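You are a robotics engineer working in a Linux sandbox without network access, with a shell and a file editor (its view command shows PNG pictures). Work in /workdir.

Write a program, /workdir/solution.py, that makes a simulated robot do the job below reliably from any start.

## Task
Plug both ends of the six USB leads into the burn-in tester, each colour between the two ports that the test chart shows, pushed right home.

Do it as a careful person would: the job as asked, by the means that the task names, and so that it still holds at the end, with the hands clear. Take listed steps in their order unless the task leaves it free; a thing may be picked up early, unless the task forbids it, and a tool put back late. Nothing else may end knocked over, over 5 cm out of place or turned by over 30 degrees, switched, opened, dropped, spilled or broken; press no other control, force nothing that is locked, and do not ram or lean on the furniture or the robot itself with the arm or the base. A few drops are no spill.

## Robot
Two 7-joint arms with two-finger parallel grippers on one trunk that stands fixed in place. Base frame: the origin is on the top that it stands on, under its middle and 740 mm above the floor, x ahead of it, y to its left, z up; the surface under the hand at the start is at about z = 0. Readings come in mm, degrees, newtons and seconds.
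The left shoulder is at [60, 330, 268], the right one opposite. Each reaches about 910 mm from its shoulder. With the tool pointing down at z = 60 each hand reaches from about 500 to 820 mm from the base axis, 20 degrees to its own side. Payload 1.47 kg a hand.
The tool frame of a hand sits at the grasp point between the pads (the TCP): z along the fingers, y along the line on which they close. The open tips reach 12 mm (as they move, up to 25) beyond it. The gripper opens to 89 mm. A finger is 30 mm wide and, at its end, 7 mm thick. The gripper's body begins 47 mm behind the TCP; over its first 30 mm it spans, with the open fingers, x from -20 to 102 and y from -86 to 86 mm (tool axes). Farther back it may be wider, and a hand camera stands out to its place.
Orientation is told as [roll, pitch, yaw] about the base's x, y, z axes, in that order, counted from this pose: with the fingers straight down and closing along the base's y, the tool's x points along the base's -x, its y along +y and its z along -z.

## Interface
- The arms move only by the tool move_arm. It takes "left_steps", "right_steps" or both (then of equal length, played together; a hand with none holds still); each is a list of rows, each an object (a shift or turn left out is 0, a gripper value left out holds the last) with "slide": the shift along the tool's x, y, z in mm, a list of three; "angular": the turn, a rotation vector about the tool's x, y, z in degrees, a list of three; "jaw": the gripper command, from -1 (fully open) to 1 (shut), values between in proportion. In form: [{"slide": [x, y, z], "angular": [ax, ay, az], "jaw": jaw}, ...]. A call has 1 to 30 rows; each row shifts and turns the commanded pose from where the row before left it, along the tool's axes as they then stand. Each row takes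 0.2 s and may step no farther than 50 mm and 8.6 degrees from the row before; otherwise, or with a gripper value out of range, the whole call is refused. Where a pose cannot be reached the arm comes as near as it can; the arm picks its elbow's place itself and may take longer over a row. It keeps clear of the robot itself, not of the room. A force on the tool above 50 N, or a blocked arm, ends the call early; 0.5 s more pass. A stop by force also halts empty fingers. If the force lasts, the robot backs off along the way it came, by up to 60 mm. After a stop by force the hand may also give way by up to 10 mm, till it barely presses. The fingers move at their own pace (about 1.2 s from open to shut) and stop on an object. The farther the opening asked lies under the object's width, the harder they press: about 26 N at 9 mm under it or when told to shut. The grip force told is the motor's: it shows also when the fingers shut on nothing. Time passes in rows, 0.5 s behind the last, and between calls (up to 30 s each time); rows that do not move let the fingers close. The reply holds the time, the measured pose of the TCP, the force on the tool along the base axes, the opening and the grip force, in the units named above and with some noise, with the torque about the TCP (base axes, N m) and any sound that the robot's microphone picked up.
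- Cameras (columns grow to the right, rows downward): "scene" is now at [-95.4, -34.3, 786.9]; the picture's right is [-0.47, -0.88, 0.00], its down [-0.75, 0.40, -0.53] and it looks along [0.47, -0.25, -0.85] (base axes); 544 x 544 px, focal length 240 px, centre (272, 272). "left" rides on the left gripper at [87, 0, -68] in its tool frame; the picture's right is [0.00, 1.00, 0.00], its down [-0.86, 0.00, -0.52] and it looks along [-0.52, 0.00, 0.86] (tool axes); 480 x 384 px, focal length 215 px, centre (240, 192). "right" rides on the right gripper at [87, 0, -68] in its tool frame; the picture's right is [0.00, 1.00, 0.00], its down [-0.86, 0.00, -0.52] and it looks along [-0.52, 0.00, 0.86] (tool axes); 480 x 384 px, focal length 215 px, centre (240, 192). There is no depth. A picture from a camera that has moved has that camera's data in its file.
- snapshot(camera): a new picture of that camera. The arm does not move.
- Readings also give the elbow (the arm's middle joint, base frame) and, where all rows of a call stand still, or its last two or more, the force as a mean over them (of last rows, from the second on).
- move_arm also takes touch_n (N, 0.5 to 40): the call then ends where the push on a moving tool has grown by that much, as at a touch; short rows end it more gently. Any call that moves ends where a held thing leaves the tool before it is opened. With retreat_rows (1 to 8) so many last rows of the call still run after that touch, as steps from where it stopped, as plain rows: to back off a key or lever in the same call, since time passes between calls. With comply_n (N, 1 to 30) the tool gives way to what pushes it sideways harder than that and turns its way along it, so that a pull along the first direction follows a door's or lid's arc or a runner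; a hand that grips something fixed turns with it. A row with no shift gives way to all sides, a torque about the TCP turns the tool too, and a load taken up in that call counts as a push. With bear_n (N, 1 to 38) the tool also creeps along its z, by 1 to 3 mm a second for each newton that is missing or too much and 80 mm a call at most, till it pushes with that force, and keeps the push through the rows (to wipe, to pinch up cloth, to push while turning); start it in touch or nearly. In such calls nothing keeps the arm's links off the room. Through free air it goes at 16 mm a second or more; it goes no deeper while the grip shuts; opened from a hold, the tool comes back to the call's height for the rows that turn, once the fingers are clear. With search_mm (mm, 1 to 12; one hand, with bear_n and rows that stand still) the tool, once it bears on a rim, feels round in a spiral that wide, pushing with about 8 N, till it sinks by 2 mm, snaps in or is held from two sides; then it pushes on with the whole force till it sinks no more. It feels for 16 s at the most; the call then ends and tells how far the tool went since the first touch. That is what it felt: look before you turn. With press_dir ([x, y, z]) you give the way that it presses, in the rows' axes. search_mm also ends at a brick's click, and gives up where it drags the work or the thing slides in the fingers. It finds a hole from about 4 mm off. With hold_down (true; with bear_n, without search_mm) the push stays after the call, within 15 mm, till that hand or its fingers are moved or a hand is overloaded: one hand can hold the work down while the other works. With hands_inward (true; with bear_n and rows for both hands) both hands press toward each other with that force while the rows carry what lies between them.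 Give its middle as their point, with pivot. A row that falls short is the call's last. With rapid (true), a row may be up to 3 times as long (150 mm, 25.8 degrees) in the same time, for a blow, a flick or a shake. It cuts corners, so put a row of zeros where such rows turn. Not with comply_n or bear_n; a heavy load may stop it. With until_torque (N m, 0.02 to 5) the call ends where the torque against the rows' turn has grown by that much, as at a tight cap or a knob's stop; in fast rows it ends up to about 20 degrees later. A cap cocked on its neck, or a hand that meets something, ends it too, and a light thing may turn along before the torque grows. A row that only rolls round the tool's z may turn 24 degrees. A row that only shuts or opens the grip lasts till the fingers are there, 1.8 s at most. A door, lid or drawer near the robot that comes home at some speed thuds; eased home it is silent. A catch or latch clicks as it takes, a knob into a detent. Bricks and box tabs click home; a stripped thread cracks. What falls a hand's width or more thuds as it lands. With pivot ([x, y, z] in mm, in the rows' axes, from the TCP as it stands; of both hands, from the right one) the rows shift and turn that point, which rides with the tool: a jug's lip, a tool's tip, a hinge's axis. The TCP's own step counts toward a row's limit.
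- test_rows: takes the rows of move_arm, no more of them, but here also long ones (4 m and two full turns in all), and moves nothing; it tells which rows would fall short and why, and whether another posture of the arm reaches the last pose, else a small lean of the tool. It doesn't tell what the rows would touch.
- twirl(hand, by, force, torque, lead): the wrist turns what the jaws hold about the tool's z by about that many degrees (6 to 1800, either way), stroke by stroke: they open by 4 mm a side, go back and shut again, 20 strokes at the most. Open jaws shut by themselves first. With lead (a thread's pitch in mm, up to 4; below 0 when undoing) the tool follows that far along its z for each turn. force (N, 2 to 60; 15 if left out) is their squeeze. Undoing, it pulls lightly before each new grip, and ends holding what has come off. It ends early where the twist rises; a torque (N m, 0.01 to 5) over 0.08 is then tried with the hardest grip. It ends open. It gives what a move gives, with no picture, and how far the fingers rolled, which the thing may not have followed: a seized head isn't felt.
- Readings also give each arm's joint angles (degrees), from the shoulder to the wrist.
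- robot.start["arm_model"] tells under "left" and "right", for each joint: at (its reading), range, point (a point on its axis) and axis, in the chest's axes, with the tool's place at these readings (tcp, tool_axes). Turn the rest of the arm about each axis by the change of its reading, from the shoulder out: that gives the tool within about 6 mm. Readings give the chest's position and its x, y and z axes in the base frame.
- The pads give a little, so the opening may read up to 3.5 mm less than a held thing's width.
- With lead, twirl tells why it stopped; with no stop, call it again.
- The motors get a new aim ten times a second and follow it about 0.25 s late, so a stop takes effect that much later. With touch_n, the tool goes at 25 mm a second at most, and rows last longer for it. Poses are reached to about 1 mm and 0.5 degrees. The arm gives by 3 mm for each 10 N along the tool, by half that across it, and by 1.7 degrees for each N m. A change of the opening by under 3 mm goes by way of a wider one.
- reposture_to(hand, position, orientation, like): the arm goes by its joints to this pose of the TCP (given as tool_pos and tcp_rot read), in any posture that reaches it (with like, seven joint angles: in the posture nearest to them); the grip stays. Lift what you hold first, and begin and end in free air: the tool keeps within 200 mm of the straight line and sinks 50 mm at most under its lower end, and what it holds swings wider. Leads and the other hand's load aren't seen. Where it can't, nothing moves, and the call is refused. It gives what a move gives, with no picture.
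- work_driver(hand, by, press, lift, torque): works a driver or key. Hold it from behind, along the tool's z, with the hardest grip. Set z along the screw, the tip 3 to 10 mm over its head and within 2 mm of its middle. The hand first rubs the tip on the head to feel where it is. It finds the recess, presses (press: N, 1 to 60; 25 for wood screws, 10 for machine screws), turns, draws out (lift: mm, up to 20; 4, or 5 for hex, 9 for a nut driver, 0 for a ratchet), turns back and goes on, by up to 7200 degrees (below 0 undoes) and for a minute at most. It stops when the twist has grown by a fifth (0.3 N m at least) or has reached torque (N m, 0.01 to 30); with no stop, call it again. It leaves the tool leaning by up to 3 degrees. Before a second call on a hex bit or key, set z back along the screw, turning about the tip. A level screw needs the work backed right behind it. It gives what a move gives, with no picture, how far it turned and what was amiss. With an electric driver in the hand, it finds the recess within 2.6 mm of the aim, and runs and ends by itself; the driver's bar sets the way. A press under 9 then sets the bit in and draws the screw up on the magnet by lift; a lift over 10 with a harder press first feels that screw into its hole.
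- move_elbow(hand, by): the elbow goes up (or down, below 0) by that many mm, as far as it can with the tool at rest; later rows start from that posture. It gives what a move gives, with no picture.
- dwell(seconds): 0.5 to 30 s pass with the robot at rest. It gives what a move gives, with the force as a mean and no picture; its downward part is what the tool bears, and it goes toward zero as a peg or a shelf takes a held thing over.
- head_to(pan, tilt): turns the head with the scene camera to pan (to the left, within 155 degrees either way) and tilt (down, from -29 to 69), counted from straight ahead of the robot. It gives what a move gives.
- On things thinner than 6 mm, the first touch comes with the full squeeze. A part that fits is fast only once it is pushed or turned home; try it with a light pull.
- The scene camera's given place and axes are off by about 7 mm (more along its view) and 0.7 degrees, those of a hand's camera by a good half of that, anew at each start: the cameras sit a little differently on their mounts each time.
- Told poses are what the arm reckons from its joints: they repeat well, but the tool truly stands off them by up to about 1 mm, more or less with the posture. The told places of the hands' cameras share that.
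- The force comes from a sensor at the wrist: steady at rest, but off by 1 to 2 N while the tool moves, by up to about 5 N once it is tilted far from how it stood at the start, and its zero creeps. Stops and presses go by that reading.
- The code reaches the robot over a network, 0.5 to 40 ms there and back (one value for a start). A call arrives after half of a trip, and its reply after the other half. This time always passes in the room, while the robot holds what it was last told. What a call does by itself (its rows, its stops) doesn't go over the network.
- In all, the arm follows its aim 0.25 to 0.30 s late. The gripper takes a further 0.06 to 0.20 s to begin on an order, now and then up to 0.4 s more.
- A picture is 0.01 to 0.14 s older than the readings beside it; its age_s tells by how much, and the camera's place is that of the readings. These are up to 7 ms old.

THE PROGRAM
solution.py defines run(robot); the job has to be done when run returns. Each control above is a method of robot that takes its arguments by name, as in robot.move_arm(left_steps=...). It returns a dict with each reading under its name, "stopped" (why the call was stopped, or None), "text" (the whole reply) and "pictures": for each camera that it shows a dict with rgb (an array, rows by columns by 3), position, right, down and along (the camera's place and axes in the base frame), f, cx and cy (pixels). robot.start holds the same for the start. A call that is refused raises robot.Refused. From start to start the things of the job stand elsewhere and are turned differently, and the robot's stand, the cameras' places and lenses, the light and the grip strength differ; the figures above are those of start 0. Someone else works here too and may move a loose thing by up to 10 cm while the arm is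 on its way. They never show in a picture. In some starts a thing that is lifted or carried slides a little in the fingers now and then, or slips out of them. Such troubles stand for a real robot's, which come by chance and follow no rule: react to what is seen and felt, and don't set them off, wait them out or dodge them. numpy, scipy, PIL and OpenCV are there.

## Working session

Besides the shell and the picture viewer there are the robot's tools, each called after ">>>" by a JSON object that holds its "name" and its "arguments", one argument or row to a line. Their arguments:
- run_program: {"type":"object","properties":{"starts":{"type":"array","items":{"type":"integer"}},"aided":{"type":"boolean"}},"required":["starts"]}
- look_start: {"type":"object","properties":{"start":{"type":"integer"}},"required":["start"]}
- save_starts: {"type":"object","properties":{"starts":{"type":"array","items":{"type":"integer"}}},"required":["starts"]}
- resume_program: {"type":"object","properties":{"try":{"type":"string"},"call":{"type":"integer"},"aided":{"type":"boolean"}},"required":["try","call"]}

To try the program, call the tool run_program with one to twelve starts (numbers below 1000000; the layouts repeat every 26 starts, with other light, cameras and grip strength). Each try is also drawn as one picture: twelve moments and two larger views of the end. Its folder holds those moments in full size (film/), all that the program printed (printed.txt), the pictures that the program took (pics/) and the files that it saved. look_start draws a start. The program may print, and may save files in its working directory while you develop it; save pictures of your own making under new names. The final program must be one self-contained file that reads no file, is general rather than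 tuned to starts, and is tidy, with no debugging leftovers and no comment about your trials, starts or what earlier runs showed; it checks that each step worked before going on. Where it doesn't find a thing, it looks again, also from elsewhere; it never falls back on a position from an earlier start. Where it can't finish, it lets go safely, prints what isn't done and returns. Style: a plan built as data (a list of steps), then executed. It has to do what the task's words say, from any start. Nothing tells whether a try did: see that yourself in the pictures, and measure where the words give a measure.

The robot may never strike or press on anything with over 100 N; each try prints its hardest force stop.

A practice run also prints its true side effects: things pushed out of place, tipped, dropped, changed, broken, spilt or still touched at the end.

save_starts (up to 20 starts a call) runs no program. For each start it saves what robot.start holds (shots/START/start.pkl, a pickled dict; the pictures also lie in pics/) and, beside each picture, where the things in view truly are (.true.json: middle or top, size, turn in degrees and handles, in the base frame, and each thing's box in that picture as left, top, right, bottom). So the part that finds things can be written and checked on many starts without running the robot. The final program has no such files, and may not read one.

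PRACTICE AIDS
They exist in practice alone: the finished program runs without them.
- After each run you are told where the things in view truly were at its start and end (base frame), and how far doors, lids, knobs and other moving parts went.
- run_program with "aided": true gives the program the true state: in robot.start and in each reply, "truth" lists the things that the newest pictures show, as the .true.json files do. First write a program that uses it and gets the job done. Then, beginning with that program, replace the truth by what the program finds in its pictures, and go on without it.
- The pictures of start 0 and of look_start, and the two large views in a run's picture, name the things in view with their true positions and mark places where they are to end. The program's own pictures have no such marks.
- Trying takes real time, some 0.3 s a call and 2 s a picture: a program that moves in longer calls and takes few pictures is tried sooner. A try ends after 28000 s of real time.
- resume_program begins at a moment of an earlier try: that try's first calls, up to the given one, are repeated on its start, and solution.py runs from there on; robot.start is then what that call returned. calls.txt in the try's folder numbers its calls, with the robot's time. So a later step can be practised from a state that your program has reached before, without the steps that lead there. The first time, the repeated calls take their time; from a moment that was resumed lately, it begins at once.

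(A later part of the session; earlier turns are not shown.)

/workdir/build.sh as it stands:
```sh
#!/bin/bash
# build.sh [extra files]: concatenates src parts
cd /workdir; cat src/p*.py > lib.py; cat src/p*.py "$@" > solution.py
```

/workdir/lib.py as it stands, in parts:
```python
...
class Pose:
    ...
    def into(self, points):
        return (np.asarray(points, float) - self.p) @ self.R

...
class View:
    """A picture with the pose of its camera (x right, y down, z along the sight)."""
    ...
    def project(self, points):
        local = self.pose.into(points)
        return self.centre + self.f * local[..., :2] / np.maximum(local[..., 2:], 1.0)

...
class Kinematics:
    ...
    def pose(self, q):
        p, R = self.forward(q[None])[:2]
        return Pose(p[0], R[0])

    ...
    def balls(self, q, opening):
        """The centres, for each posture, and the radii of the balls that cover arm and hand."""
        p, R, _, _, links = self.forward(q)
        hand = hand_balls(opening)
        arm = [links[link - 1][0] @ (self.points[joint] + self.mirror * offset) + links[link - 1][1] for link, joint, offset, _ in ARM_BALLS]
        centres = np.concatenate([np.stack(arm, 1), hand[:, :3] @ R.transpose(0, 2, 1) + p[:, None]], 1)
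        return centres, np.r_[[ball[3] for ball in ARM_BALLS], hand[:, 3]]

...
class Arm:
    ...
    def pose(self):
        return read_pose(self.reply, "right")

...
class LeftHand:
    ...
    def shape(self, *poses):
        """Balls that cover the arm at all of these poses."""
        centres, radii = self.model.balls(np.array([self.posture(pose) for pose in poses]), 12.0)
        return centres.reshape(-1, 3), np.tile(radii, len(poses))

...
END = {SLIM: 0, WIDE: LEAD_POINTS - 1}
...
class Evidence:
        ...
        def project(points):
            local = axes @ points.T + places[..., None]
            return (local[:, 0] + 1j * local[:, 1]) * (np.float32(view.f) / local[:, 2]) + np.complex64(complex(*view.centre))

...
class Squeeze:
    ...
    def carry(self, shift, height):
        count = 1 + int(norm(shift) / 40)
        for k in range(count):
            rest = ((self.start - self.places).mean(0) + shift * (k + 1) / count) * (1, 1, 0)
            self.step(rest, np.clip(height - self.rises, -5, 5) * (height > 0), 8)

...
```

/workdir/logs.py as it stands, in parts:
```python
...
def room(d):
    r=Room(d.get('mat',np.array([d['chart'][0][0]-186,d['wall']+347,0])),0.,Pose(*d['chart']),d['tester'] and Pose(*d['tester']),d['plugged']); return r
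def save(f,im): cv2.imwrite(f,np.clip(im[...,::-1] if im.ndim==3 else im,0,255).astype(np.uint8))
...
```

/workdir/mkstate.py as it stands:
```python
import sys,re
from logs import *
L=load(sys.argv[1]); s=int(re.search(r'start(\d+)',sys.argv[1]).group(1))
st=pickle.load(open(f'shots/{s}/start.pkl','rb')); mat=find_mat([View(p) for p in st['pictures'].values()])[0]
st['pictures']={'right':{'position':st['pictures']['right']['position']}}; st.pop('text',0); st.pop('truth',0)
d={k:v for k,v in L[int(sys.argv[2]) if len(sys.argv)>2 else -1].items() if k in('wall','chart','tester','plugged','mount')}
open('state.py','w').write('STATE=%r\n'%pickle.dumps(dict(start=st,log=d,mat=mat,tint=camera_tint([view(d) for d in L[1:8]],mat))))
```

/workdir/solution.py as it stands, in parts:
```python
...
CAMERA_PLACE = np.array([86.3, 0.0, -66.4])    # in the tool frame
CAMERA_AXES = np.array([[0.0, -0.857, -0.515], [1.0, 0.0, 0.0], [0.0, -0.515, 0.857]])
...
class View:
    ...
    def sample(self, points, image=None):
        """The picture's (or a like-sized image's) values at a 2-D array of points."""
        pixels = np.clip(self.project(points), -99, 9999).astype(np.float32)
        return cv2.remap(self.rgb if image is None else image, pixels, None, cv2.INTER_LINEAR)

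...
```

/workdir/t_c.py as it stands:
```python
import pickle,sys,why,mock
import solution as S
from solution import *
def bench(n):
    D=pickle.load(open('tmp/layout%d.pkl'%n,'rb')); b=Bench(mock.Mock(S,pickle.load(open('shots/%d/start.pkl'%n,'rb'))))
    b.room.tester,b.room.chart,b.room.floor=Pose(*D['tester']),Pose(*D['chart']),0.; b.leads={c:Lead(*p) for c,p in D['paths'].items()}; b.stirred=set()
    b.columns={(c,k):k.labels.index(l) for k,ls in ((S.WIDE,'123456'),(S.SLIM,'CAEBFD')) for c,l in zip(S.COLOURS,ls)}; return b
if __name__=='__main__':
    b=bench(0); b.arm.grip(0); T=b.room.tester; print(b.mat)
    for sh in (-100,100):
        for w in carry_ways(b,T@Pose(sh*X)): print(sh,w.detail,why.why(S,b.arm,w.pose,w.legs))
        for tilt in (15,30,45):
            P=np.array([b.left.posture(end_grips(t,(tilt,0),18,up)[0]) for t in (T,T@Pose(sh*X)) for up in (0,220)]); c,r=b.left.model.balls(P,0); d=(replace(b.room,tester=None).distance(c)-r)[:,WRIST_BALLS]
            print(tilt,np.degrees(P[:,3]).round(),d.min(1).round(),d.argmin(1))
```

```bash
cd /workdir && ls runs/030_start0 runs/030_start0/film; grep -n "hands_inward" runs/030_start0/calls.txt | head -3 | cut -c1-300; grep hands_inward runs/030_start0/trace.txt | sed -e 's/.*-> //' | cut -c1-250 | head -9
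```

```text
runs/030_start0:
calls.txt
film
film.png
log.pkls
notes.txt
pics
printed.txt
solution.py
trace.txt

runs/030_start0/film:
00_0s.png
01_24s.png
02_37s.png
03_57s.png
04_76s.png
05_93s.png
06_118s.png
07_132s.png
08_156s.png
09_188s.png
10_210s.png
11_241s.png
[348.1, -463.6, 56.1] [0.9, -14.7, 178.1] q [-9, 0, -12, 148, -8, 46, -14] F [-1.34, -29.74, -0.12] w 0.0 L [348.2, -209.7, 59.8] [-3.4, 19.3, 6.9] 39.1 [51, 30, 11, 114, 94, 16, -31]   
[347.9, -460.2, 57.7] [0.9, -14.6, 178.2] q [-9, -1, -12, 148, -8, 46, -13] F [0.7, -28.7, -6.6] w 0.0 L [348.8, -207.2, 59.5] [-1.2, 20.2, -2.6] 40.5 [51, 30, 11, 114, 93, 16, -30]   
[346.9, -456.8, 59.7] [0.9, -14.7, 178.1] q [-9, -1, -12, 148, -8, 47, -13] F [0.8, -25.9, -10.0] w 0.0 L [349.0, -204.8, 60.0] [-0.7, 23.3, -10.6] 42.0 [51, 30, 10, 114, 91, 16, -28]   
[347.3, -455.2, 63.9] [1.0, -14.9, 178.0] q [-9, -2, -12, 148, -8, 48, -12] F [1.2, -26.2, -10.6] w 0.0 L [349.3, -203.9, 64.1] [-1.4, 25.8, -14.0] 42.8 [51, 29, 10, 115, 89, 16, -26]   
[347.3, -455.2, 66.1] [0.8, -14.9, 178.0] q [-9, -2, -12, 148, -8, 48, -13] F [1.6, -26.7, -10.4] w 0.0 L [349.4, -203.2, 71.8] [-1.0, 26.5, -14.0] 42.8 [51, 28, 10, 115, 88, 16, -24]   
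[347.4, -455.1, 67.0] [0.6, -14.9, 178.0] q [-9, -2, -12, 148, -8, 49, -13] F [1.8, -27.1, -10.5] w 0.0 L [348.9, -203.1, 76.5] [-1.2, 26.7, -13.7] 42.8 [51, 27, 10, 116, 86, 17, -23]   
[345.4, -497.0, 66.4] [0.9, -14.8, 178.1] q [-12, 0, -15, 145, -9, 48, -18] F [1.1, -26.4, -10.9] w 0.0 L [346.6, -245.2, 76.3] [-0.7, 25.9, -13.6] 42.4 [55, 32, 9, 109, 80, 15, -14]   
[343.7, -534.4, 66.2] [1.4, -14.6, 178.2] q [-14, 3, -17, 142, -10, 48, -22] F [0.4, -5.2, -2.5] w 0.0 L [344.1, -280.7, 72.8] [0.1, 2.5, 1.0] 37.2 [59, 37, 7, 102, 73, 15, -5]  stopped in row 8 (left hand): the arm was blocked (hand on something out
[344.0, -533.7, 55.6] [1.6, -14.5, 178.0] q [-16, 4, -15, 143, -10, 45, -22] F [0.62, -27.43, -6.38] w 0.0 L [342.0, -289.3, 63.2] [-3.1, 16.3, 6.3] 48.1 [48, 40, 20, 103, 28, 10, 33]   {'stops so far': 1}
```

```bash
cd /workdir && grep -l "was blocked" runs/*/trace.txt; grep -h -B1 "was blocked" runs/024*/trace.txt runs/027*/trace.txt | sed -e 's/-> .* L / L /' | cut -c1-260 | head -30
```

```text
runs/019_start7/trace.txt
runs/024_start4/trace.txt
runs/024_start9/trace.txt
runs/027_start4/trace.txt
runs/027_start9/trace.txt
runs/030_start0/trace.txt
runs/030_start4/trace.txt
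48 77.6 carry x move_arm {'left_steps': 2, 'right_steps': 2}  L [247.7, -303.8, 36.3] [-2.8, 29.1, -6.6] 0.0 [56, 41, 18, 106, -5, 10, 72]   
49 79.2 carry x move_arm {'left_steps': 3, 'right_steps': 3}  L [243.3, -302.0, 38.0] [-0.3, 0.1, 0.6] 0.0 [56, 40, 17, 105, -5, 12, 72]  stopped in row 3 (left hand): the arm was blocked (hand on something outside); the commanded pose is now the measured one 
--
61 98.2 carry x move_arm {'left_steps': 3, 'right_steps': 3}  L [288.0, -24.7, 53.2] [0.7, 29.8, -14.0] 0.0 [47, 6, 9, 146, 20, 21, 36]   
62 99.7 carry x move_arm {'left_steps': 2, 'right_steps': 2}  L [287.5, -24.4, 55.5] [-0.1, -0.2, 0.1] 0.0 [47, 6, 9, 145, 19, 22, 37]  stopped in row 2 (left hand): the arm was blocked (hand on something outside); the commanded pose is now the measured one {'
--
47 76.5 carry x move_arm {'left_steps': 6, 'right_steps': 6, 'bear_n': 34.0, 'hands_inward': 1.0}  L [246.5, -304.5, 35.4] [-1.5, 31.0, -9.2] 0.0 [56, 41, 17, 105, -4, 10, 72]   
49 78.8 carry x move_arm {'left_steps': 6, 'right_steps': 6, 'bear_n': 34.0, 'hands_inward': 1.0}  L [243.6, -299.5, 35.5] [-1.0, 0.2, 0.2] 0.0 [57, 40, 17, 106, -4, 12, 72]  stopped in row 6 (left hand): the arm was blocked (hand on something outside); the co
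--
98 134.7 carry x move_arm {'left_steps': 9, 'right_steps': 9, 'bear_n': 34.0, 'hands_inward': 1.0}  L [289.3, -56.1, 44.6] [1.0, 33.4, -13.3] 0.0 [62, 11, -7, 144, 110, 27, -50]   
100 137.6 carry x move_arm {'left_steps': 9, 'right_steps': 9, 'bear_n': 34.0, 'hands_inward': 1.0}  L [281.4, -93.5, 40.2] [-0.3, -1.0, 1.3] 0.0 [64, 16, -4, 138, 110, 23, -46]  stopped in row 9 (left hand): the arm was blocked (hand on something outside); th
```

```bash
cd /workdir && sed -n '/moving the tester/,/drawing a lead within reach/p' runs/029_start0/solution.py; tail -12 runs/030_start4/trace.txt | cut -c1-330
```

```text
# ---------------------------------------------------------------- moving the tester
# It is too wide for a gripper, so the two shut hands squeeze its ends between them.

def end_grips(tester, slants, gap, up=0.0):
    """The poses of the left and the right hand beside the tester's ends, at their slants."""
    (tilt, lean), half = slants, TESTER_SIZE[0] / 2 + gap
    left = tester @ Pose((-half, 0, up - 17), turn(Y, -tilt) @ hand_axes(90)) @ Pose((0, -7, -FINGER_REACH))
    right = tester @ Pose((half + 1, 0, up - 24 - 0.1 * lean), hand_axes(90, lean)) @ Pose((0, 7, -FINGER_REACH))
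    return left @ LeftHand.GRIP.inverse(), right


def carry_ways(bench, goal):
    """The approaches for taking the tester to a pose; the detail is the hands' slants."""
    left, before, after = bench.left, bench.room, replace(bench.room, tester=goal)
    for slants in product((15, 30, 45), (0, -15, -30)):
        lefts, rights = zip(*(end_grips(tester, slants, 18, up) for tester in (before.tester, goal) for up in (0, 220)))
        postures = np.array([left.posture(pose) for pose in lefts])
        if np.degrees(postures[:, 3]).min() > 62 and all(replace(before, tester=None).takes_hand(pose @ left.GRIP, 0) for pose in lefts[::2]):
            yield Approach(rights[1], [([rights[0]], replace(before, other_arm=left.shape(*lefts[:2]))),
                                       ([rights[2]], replace(before, tester=None)),
                                       ([rights[3]], replace(after, other_arm=left.shape(*lefts[2:])))], slants)


def move_both(bench, shifts, **options):
    """One row for each pair of shifts of the left and the right hand. Tells why it was stopped, if it was."""
    axes = (bench.left.pose @ LeftHand.GRIP).R, bench.arm.pose.R
    left_steps, right_steps = ([{"slide": (pair[i] @ axes[i]).tolist()} for pair in shifts] for i in (0, 1))
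    return bench.arm.note(bench.robot.move_arm(left_steps=left_steps, right_steps=right_steps, **options))


def squeeze_and_carry(bench, goal, lift):
    """With the hands at the tester's ends: takes it to the goal, just clear of the bench or sliding, and lets go."""
    arm, left, start = bench.arm, bench.left, bench.room.tester
    along, shift, squeeze = start.R[:, 0], (goal.p - start.p) * (1, 1, 0), {"bear_n": 29 if lift else 16, "hands_inward": True}
    eased = np.diff((1 - np.cos(np.linspace(0, np.pi, 18))) / 2)
    if lift:    # the left arm yields more under the load, the more so the farther it reaches
        sag = 0.07 * (norm(left.pose.p + shift - left.model.base) - norm(left.pose.p - left.model.base))
        take_up, rise = np.array([12 * Z + 5 * along, 5 * Z]), np.array([19 * Z + 4 * along, 13 * Z])
        calls = [[take_up / 4] * 4, [rise / 6] * 6 + [part * np.array([shift + sag * Z, shift]) for part in eased] + [-(take_up + rise) / 7] * 7]
    else:
        calls = [[part * np.array([shift, shift]) for part in eased]]
    stopped = move_both(bench, np.zeros((15, 2, 3)), **squeeze)
    for shifts in calls:
        stopped = stopped or move_both(bench, shifts, **squeeze)
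    NOTE('carry', lift, shift, stopped, 'call', arm.robot.n)
    move_both(bench, [np.array([-5 * along, 4 * along])] * 5 + [np.zeros((2, 3))])
    arm.aim, left.aim = arm.pose, left.pose


def move_tester(bench, goal):
    """Takes the tester to a pose that is turned as its present one, and measures where it came to stand."""
    arm, left, room, start = bench.arm, bench.left, bench.room, bench.room.tester
    bench.home = bench.home or start
    lift = any(lead.gap_to(start.part_way(goal, part)) < 10 for lead in bench.leads.values() for part in (0, 0.5, 1))
    arm.grip(0)
    left.grip(0)
    slants = arm.enter(carry_ways(bench, goal))
    above, beside, touching = (end_grips(start, slants, gap, up) for gap, up in ((18, 220), (18, 0), (5, 0)))
    arm.move(beside[1].shifted(45 * Z))
    if arm.move(beside[1], mm=5, touch=6):
        raise Trouble("the hand met something beside the tester")
    drawn_in = left.drawn_in(left.bearing(beside[0]))
    upright = Pose(drawn_in.p - 130 * Z, beside[0].R)
    first, last = left.posture(drawn_in), left.posture(upright)
    turning = [first, np.r_[last[:6], first[6]], last]
    left.swing(drawn_in)
    left.glide(*turning)
    try:
        left.move(above[0], beside[0].shifted(45 * Z))
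        left.move(beside[0], mm=10)
        left.move_with_right(touching[0], [touching[1]] * 2, 5)
        squeeze_and_carry(bench, goal, lift)
        room.tester = start.shifted((arm.aim.p + left.aim.p - beside[0].p - beside[1].p) * (0.5, 0.5, 0))
    finally:
        left.move(left.aim.shifted(220 * Z), upright)
        left.glide(*turning[::-1])
        left.swing(left.drawn_in(left.PARKED))
    left.grip(24)
    arm.shift(220 * Z)
    bench.stirred = set(bench.loose)
    bench.check_tester()
    NOTE('carried', goal.into(room.tester.p), round(goal.gap(room.tester)[1]))


def put_tester_back(bench):
    for _ in range(3):
        if bench.home is None or bench.home.gap(bench.room.tester)[0] < 20:
            return
        move_tester(bench, Pose(bench.home.p, bench.room.tester.R))
    raise Trouble("the tester is not back in its place")


# ---------------------------------------------------------------- drawing a lead within reach
52 82.3 tester move_arm {'left_steps': 5, 'right_steps': 5, 'bear_n': 26.0, 'hands_inward': 1.0} -> [255.0, -573.4, 66.3] [1.5, -14.4, 179.8] q [-40, -6, -5, 152, -17, 44, -32] F [0.1, -25.8, -10.7] w 0.0 L [247.3, -321.5, 71.5] [-1.4, 25.5, -10.5] 42.0 [49, 42, 31, 109, 31, -8, 34]   
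54 84.0 tester move_arm {'left_steps': 5, 'right_steps': 5, 'bear_n': 26.0, 'hands_inward': 1.0} -> [255.1, -573.0, 67.4] [1.5, -14.4, 179.8] q [-40, -6, -5, 152, -17, 44, -32] F [0.0, -26.3, -11.5] w 0.0 L [247.2, -320.9, 78.1] [-1.2, 26.9, -10.8] 42.3 [49, 40, 30, 110, 32, -7, 34]   
56 86.2 tester move_arm {'left_steps': 8, 'right_steps': 8, 'bear_n': 26.0, 'hands_inward': 1.0} -> [253.7, -615.0, 65.4] [1.6, -14.4, 179.7] q [-42, 0, -8, 147, -18, 43, -36] F [0.5, -24.7, -11.8] w 0.0 L [247.2, -362.9, 79.2] [-1.3, 27.6, -7.6] 42.0 [59, 44, 22, 99, 31, -2, 38]   
58 88.4 tester move_arm {'left_steps': 8, 'right_steps': 8, 'bear_n': 26.0, 'hands_inward': 1.0} -> [253.2, -650.5, 66.2] [1.6, -14.5, 179.6] q [-44, 4, -10, 141, -17, 44, -40] F [0.9, -23.4, -11.3] w 0.0 L [247.7, -398.1, 79.4] [-1.0, 27.2, -4.5] 42.0 [65, 49, 15, 90, 30, 3, 42]   
60 90.6 tester move_arm {'left_steps': 8, 'right_steps': 8, 'bear_n': 26.0, 'hands_inward': 1.0} -> [252.8, -685.8, 67.6] [1.6, -14.8, 179.6] q [-45, 9, -11, 136, -16, 44, -43] F [0.0, -23.6, -10.9] w 0.0 L [266.1, -433.1, 79.3] [3.6, 34.6, -2.3] 42.0 [70, 55, 8, 77, 28, 9, 47]   {'the left wrist leant on something, up to 43 N':
62 92.0 tester move_arm {'left_steps': 4, 'right_steps': 4, 'bear_n': 26.0, 'hands_inward': 1.0} -> [253.9, -686.6, 66.8] [1.6, -14.8, 179.7] q [-45, 9, -11, 135, -16, 44, -43] F [-2.0, -20.5, -1.3] w 0.0 L [265.9, -433.4, 79.5] [-1.4, 31.8, 5.8] 41.7 [69, 55, 9, 77, 28, 9, 47]   {'the left wrist leant on something, up to 30 N':
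64 93.4 tester move_arm {'left_steps': 4, 'right_steps': 4} -> [254.1, -687.2, 65.4] [0.6, -15.0, -179.7] q [-45, 10, -11, 134, -16, 45, -45] F [-1.7, -6.6, 3.0] w 0.0 L [268.4, -430.3, 82.8] [0.1, 3.6, 0.1] 37.5 [68, 54, 12, 79, 29, 5, 45]   {'the left wrist leant on something, up to 35 N': '', 'hardest press of base, trunk or 
65 94.3 tester move_arm {'left_steps': 2, 'right_steps': 2} -> [254.4, -689.1, 61.7] [0.0, -15.2, -179.4] q [-45, 11, -11, 134, -15, 45, -45] F [-0.2, 0.0, -0.1] w 0.0 L [266.3, -425.7, 82.4] [-0.6, 0.9, 1.3] 37.2 [67, 54, 13, 81, 29, 4, 44]   {'the left wrist leant on something, up to 35 N': '', 'hardest press of base, trunk or
66 95.3 tester move_arm {'left_steps': 2, 'right_steps': 2} -> [254.5, -695.1, 62.3] [0.0, -15.2, -179.4] q [-46, 11, -11, 133, -15, 45, -46] F [0.0, -0.1, -0.3] w 0.0 L [263.1, -420.4, 82.1] [-0.3, 0.7, 1.1] 37.2 [66, 53, 14, 83, 29, 2, 43]   {'the left wrist leant on something, up to 33 N': '', 'hardest press of base, trunk or
67 96.2 tester move_arm {'left_steps': 19} -> [254.0, -695.6, 62.2] [0.1, -15.1, -179.5] q [-46, 11, -11, 133, -15, 45, -46] F [-0.1, 0.1, -0.2] w 0.0 L [263.6, -418.3, 79.5] [-0.4, 1.0, 1.2] 37.2 [66, 53, 14, 83, 31, 3, 42]  stopped in row 1 (right hand): the arm was blocked (upper arm on the other arm); the commanded pose is n
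68 98.4 tester move_arm {'right_steps': 8} -> [253.7, -598.1, 280.4] [0.3, -15.1, -179.5] q [-40, -21, -6, 128, -13, 84, -42] F [-0.2, -0.1, -0.2] w 0.0   {'hardest press of base, trunk or arm so far': '42 N', 'stops so far': 1}
69 99.2 tester move_arm {'right_steps': 5} -> [253.3, -597.9, 278.8] [0.1, -14.9, -179.5] q [-39, -21, -6, 128, -13, 83, -42] F [0.1, -0.1, 0.0] w 0.0  stopped in row 2 (left hand): the arm was blocked (arm near the other arm); the commanded pose is now the measured one {'hardest press of base, trunk or arm so far': '42 N', 'sto
```

View /workdir/runs/030_start4/film.png

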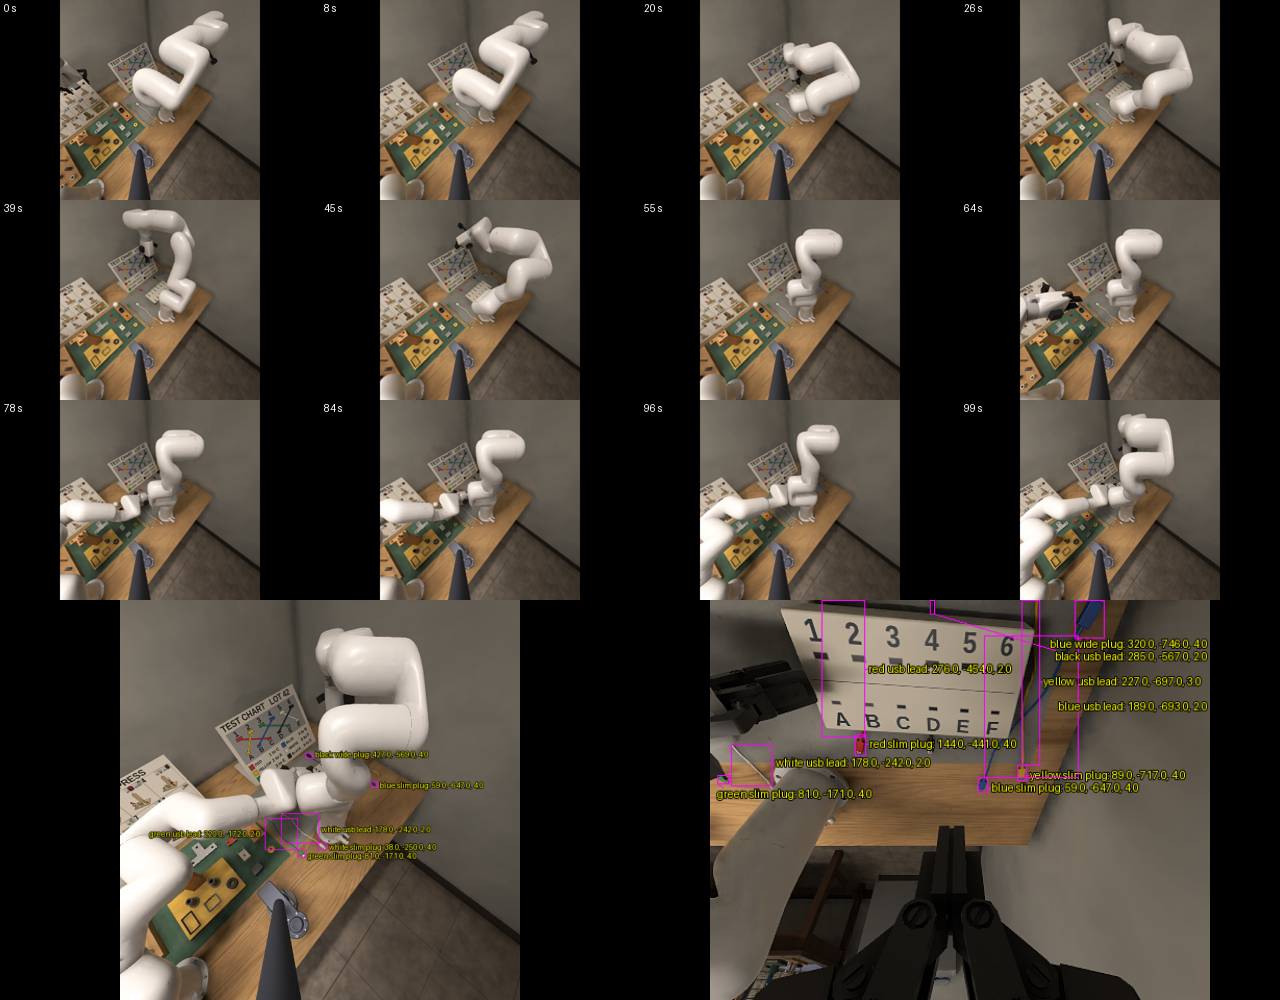

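```bash
cd /workdir && export OMP_NUM_THREADS=1 OPENBLAS_NUM_THREADS=1
./build.sh harness.py; cat > /tmp/a.py <<'E'
from t_c import *
b=bench(4); print(b.mat,b.room.wall_y)
for r,l in (([-42,0,-8,147,-18,43,-36],[59,44,22,99,31,-2,38]),([-44,4,-10,141,-17,44,-40],[65,49,15,90,30,3,42]),([-45,9,-11,136,-16,44,-43],[70,55,8,77,28,9,47]),([-46,11,-11,133,-15,45,-46],[66,53,14,83,29,2,43])):
    a,ra=b.arm.model.balls(np.radians([r]),0); c,rc=b.left.model.balls(np.radians([l]),42); D=cdist(a[0],c[0])-ra[:,None]-rc
    for k in np.argsort(D.ravel())[:2]:
        i,j=np.unravel_index(k,D.shape); print(round(D[i,j]),i,j,a[0,i],c[0,j],end=' | ')
    print()
E
PYTHONPATH=. python /tmp/a.py; grep -h "leant" runs/*/trace.txt | sed -e "s/.*{'the/the/" | cut -c1-50 | sort | uniq -c; grep -l leant runs/*/trace.txt
```

```text
      1 the left wrist leant on something, up to 30 N': ''
      1 the left wrist leant on something, up to 33 N': ''
      2 the left wrist leant on something, up to 35 N': ''
      2 the left wrist leant on something, up to 43 N': ''
      1 the right forearm leant on something, up to 34 N':
runs/019_start7/trace.txt
runs/030_start4/trace.txtTraceback (most recent call last):
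  File "/tmp/a.py", line 1, in <module>
    from t_c import *
  File "/workdir/t_c.py", line 2, in <module>
    import solution as S
  File "/workdir/solution.py", line 9, in <module>
    import cv2
ModuleNotFoundError: No module named 'cv2'
```

```bash
cd /workdir && echo $PYTHONPATH; export OMP_NUM_THREADS=1 OPENBLAS_NUM_THREADS=1; python - < /tmp/a.py
```

```text
[ 286.2 -451.2    0. ] -798.168551325798
28 2 16 [ 116.9 -266.7  267.9] [ 182.1 -166.2  235.7] | 40 2 18 [ 116.9 -266.7  267.9] [ 241.6 -228.   237.8] | 
18 2 16 [ 119.  -268.8  267.9] [ 191.3 -193.5  223.1] | 42 2 18 [ 119.  -268.8  267.9] [ 248.1 -257.8  225.8] | 
11 2 16 [ 120.1 -269.8  267.9] [ 208.2 -227.3  224.3] | 45 2 17 [ 120.1 -269.8  267.9] [ 260.3 -254.6  276.5] | 
14 2 16 [ 121.1 -270.9  267.9] [ 200.  -212.3  218.9] | 44 2 17 [ 121.1 -270.9  267.9] [ 255.7 -233.6  270.1] | 
```

```bash
cd /workdir && export OMP_NUM_THREADS=1 OPENBLAS_NUM_THREADS=1; ls runs/030_start4/film; cat > /tmp/a.py <<'E'
from t_c import *
from PIL import Image
b=bench(4); v=View(b.robot.start['pictures']['scene'])
im=np.array(Image.open('runs/030_start4/film/10_96s.png').convert('RGB')); print(im.shape)
k=4*544/im.shape[0]; big=cv2.resize(im,None,fx=k,fy=k,interpolation=cv2.INTER_CUBIC); big=(255*(big/255.)**2).astype(np.uint8); raw=big.copy()
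for m,q,w,col in ((b.arm.model,[-46,11,-11,133,-15,45,-46],0,(255,0,0)),(b.left.model,[66,53,14,83,29,2,43],37,(0,0,255))):
    c,r=m.balls(np.radians([q]),w)
    for p,rr in list(zip(c[0],r))[:21]:
        px=(v.project(p)+.5)*4; cv2.circle(big,tuple(px.astype(int).tolist()),int(4*v.f*rr/v.pose.into(p)[2]),col,1)
Image.fromarray(np.hstack([raw[800:1400,500:1350],big[800:1400,500:1350]])).save('tmp/a.png')
E
python - < /tmp/a.py
```

```text
00_0s.png
01_8s.png
02_20s.png
03_26s.png
04_39s.png
05_45s.png
06_55s.png
07_64s.png
08_78s.png
09_84s.png
10_96s.png
11_99s.png
(400, 640, 3)
```

View /workdir/tmp/a.png

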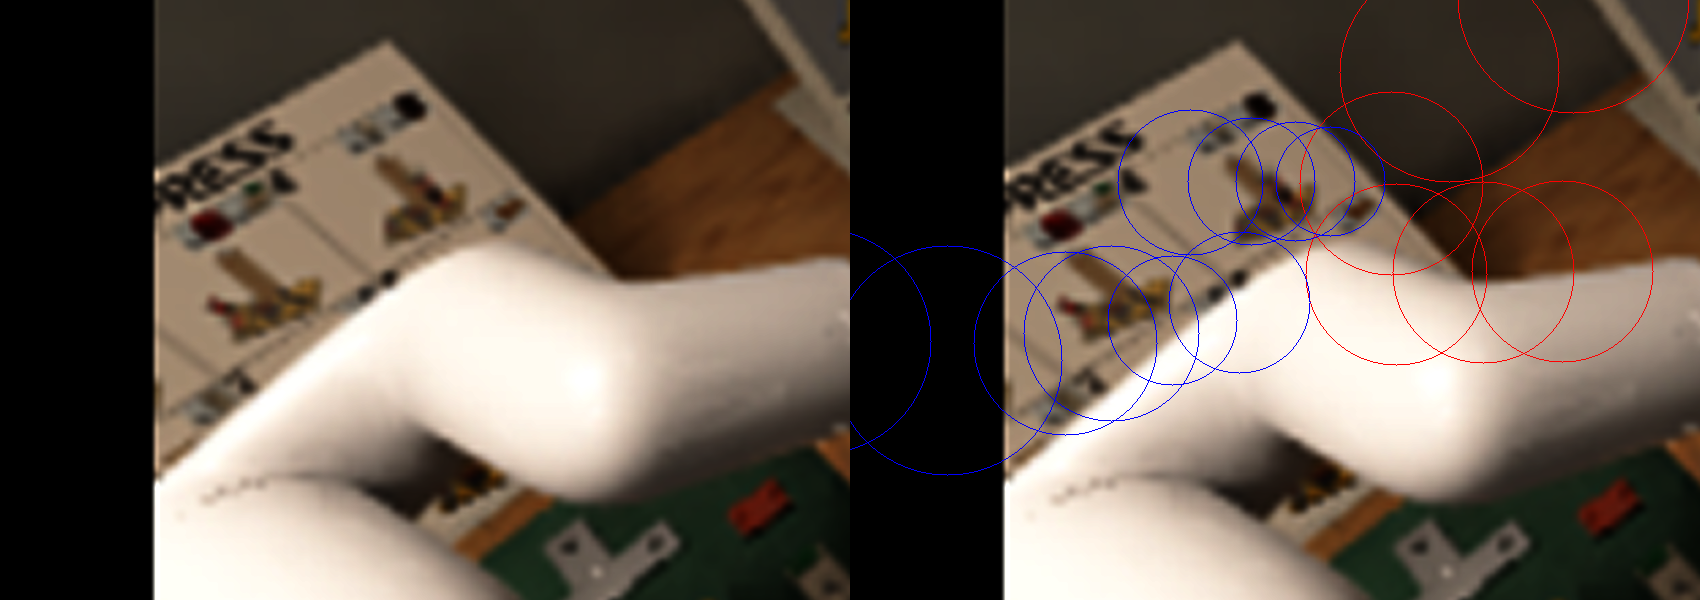

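```bash
cd /workdir && export OMP_NUM_THREADS=1 OPENBLAS_NUM_THREADS=1; sed -i "s/convert('RGB'));/convert('RGB'))[:,120:520];/; s/np.hstack(\[raw\[800:1400,500:1350\],big\[800:1400,500:1350\]\])/big[850:1350,560:1360]/" /tmp/a.py; python - < /tmp/a.py
```

```text
(400, 400, 3)
```

View /workdir/tmp/a.png

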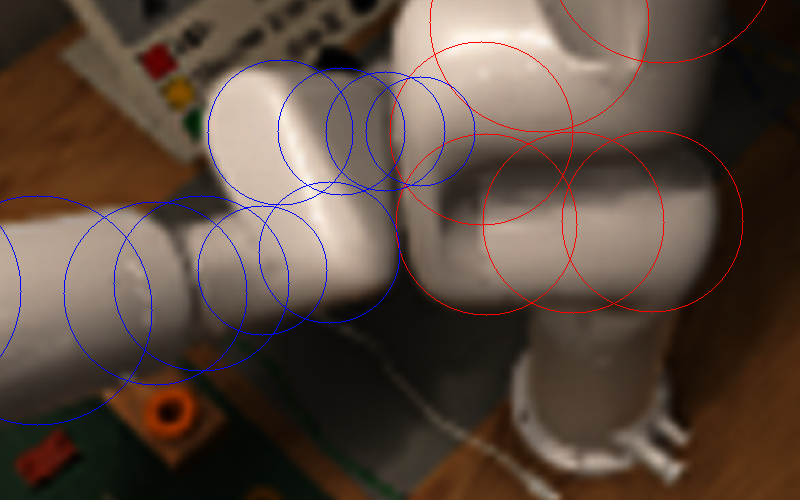

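```bash
cd /workdir && export OMP_NUM_THREADS=1 OPENBLAS_NUM_THREADS=1; cat logs.py | head -30; ls runs/030_start9/pics | head -20; cat > /tmp/a.py <<'E'
from solution import *
from PIL import Image
import glob
out=[]
for f in sorted(glob.glob('runs/030_start9/pics/*right.png'))[2:5]:
    im=np.array(Image.open(f).convert('RGB'))
    v=View(dict(rgb=im,f=215,cx=240,cy=192,position=CAMERA_PLACE,right=CAMERA_AXES[:,0],down=CAMERA_AXES[:,1],along=CAMERA_AXES[:,2]))
    y,z=np.meshgrid(np.arange(-35,35,.2),np.arange(30,-40,-.2)); P=np.dstack([0*y+15,y,z])
    a=(255*(v.sample(P)/255)**.45).astype(np.uint8); a[::50,::3]=(255,0,0); a[::3,25::50]=(255,0,0); out.append(a)
Image.fromarray(np.hstack(out)).save('tmp/a.png')
E
python - < /tmp/a.py
```

```text
import pickle,glob
from lib import *
def load(prefix):
    run=sorted(glob.glob('runs/%s'%prefix) or glob.glob('runs/%s*'%prefix))[-1]; L=[]
    with open(run+'/log.pkls','rb') as f:
        while True:
            try: L.append(pickle.load(f))
            except EOFError: break
    files=sorted(glob.glob(run+'/pics/*_right.png'),key=lambda f:int(f.split('/')[-1].split('_')[0]))[-len(L):]
    for d,f in zip(L,files):
        if d['pictures']['right']['rgb'] is None: d['pictures']['right']=Lazy(d['pictures']['right'],file=f)
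    return L
class Lazy(dict):
    def __getitem__(s,k): return cv2.imread(s.get('file'))[...,::-1].copy() if k=='rgb' else s.get(k)
def view(d,mount=None):
    v=View(d['pictures']['right'],d['shift'],d['mount'] if mount is None else mount)
    v.free=np.unpackbits(d['free']).reshape(384,480).astype(np.float32); return v
def room(d):
    r=Room(d.get('mat',np.array([d['chart'][0][0]-186,d['wall']+347,0])),0.,Pose(*d['chart']),d['tester'] and Pose(*d['tester']),d['plugged']); return r
def save(f,im): cv2.imwrite(f,np.clip(im[...,::-1] if im.ndim==3 else im,0,255).astype(np.uint8))
np.set_printoptions(precision=1, suppress=True, linewidth=200)
000_left.json
000_left.png
000_right.json
000_right.png
000_scene.json
000_scene.png
010_right.json
010_right.png
012_right.json
012_right.png
020_right.json
020_right.png
035_right.json
035_right.png
043_right.json
043_right.png
046_right.json
046_right.png
048_right.json
048_right.png
```

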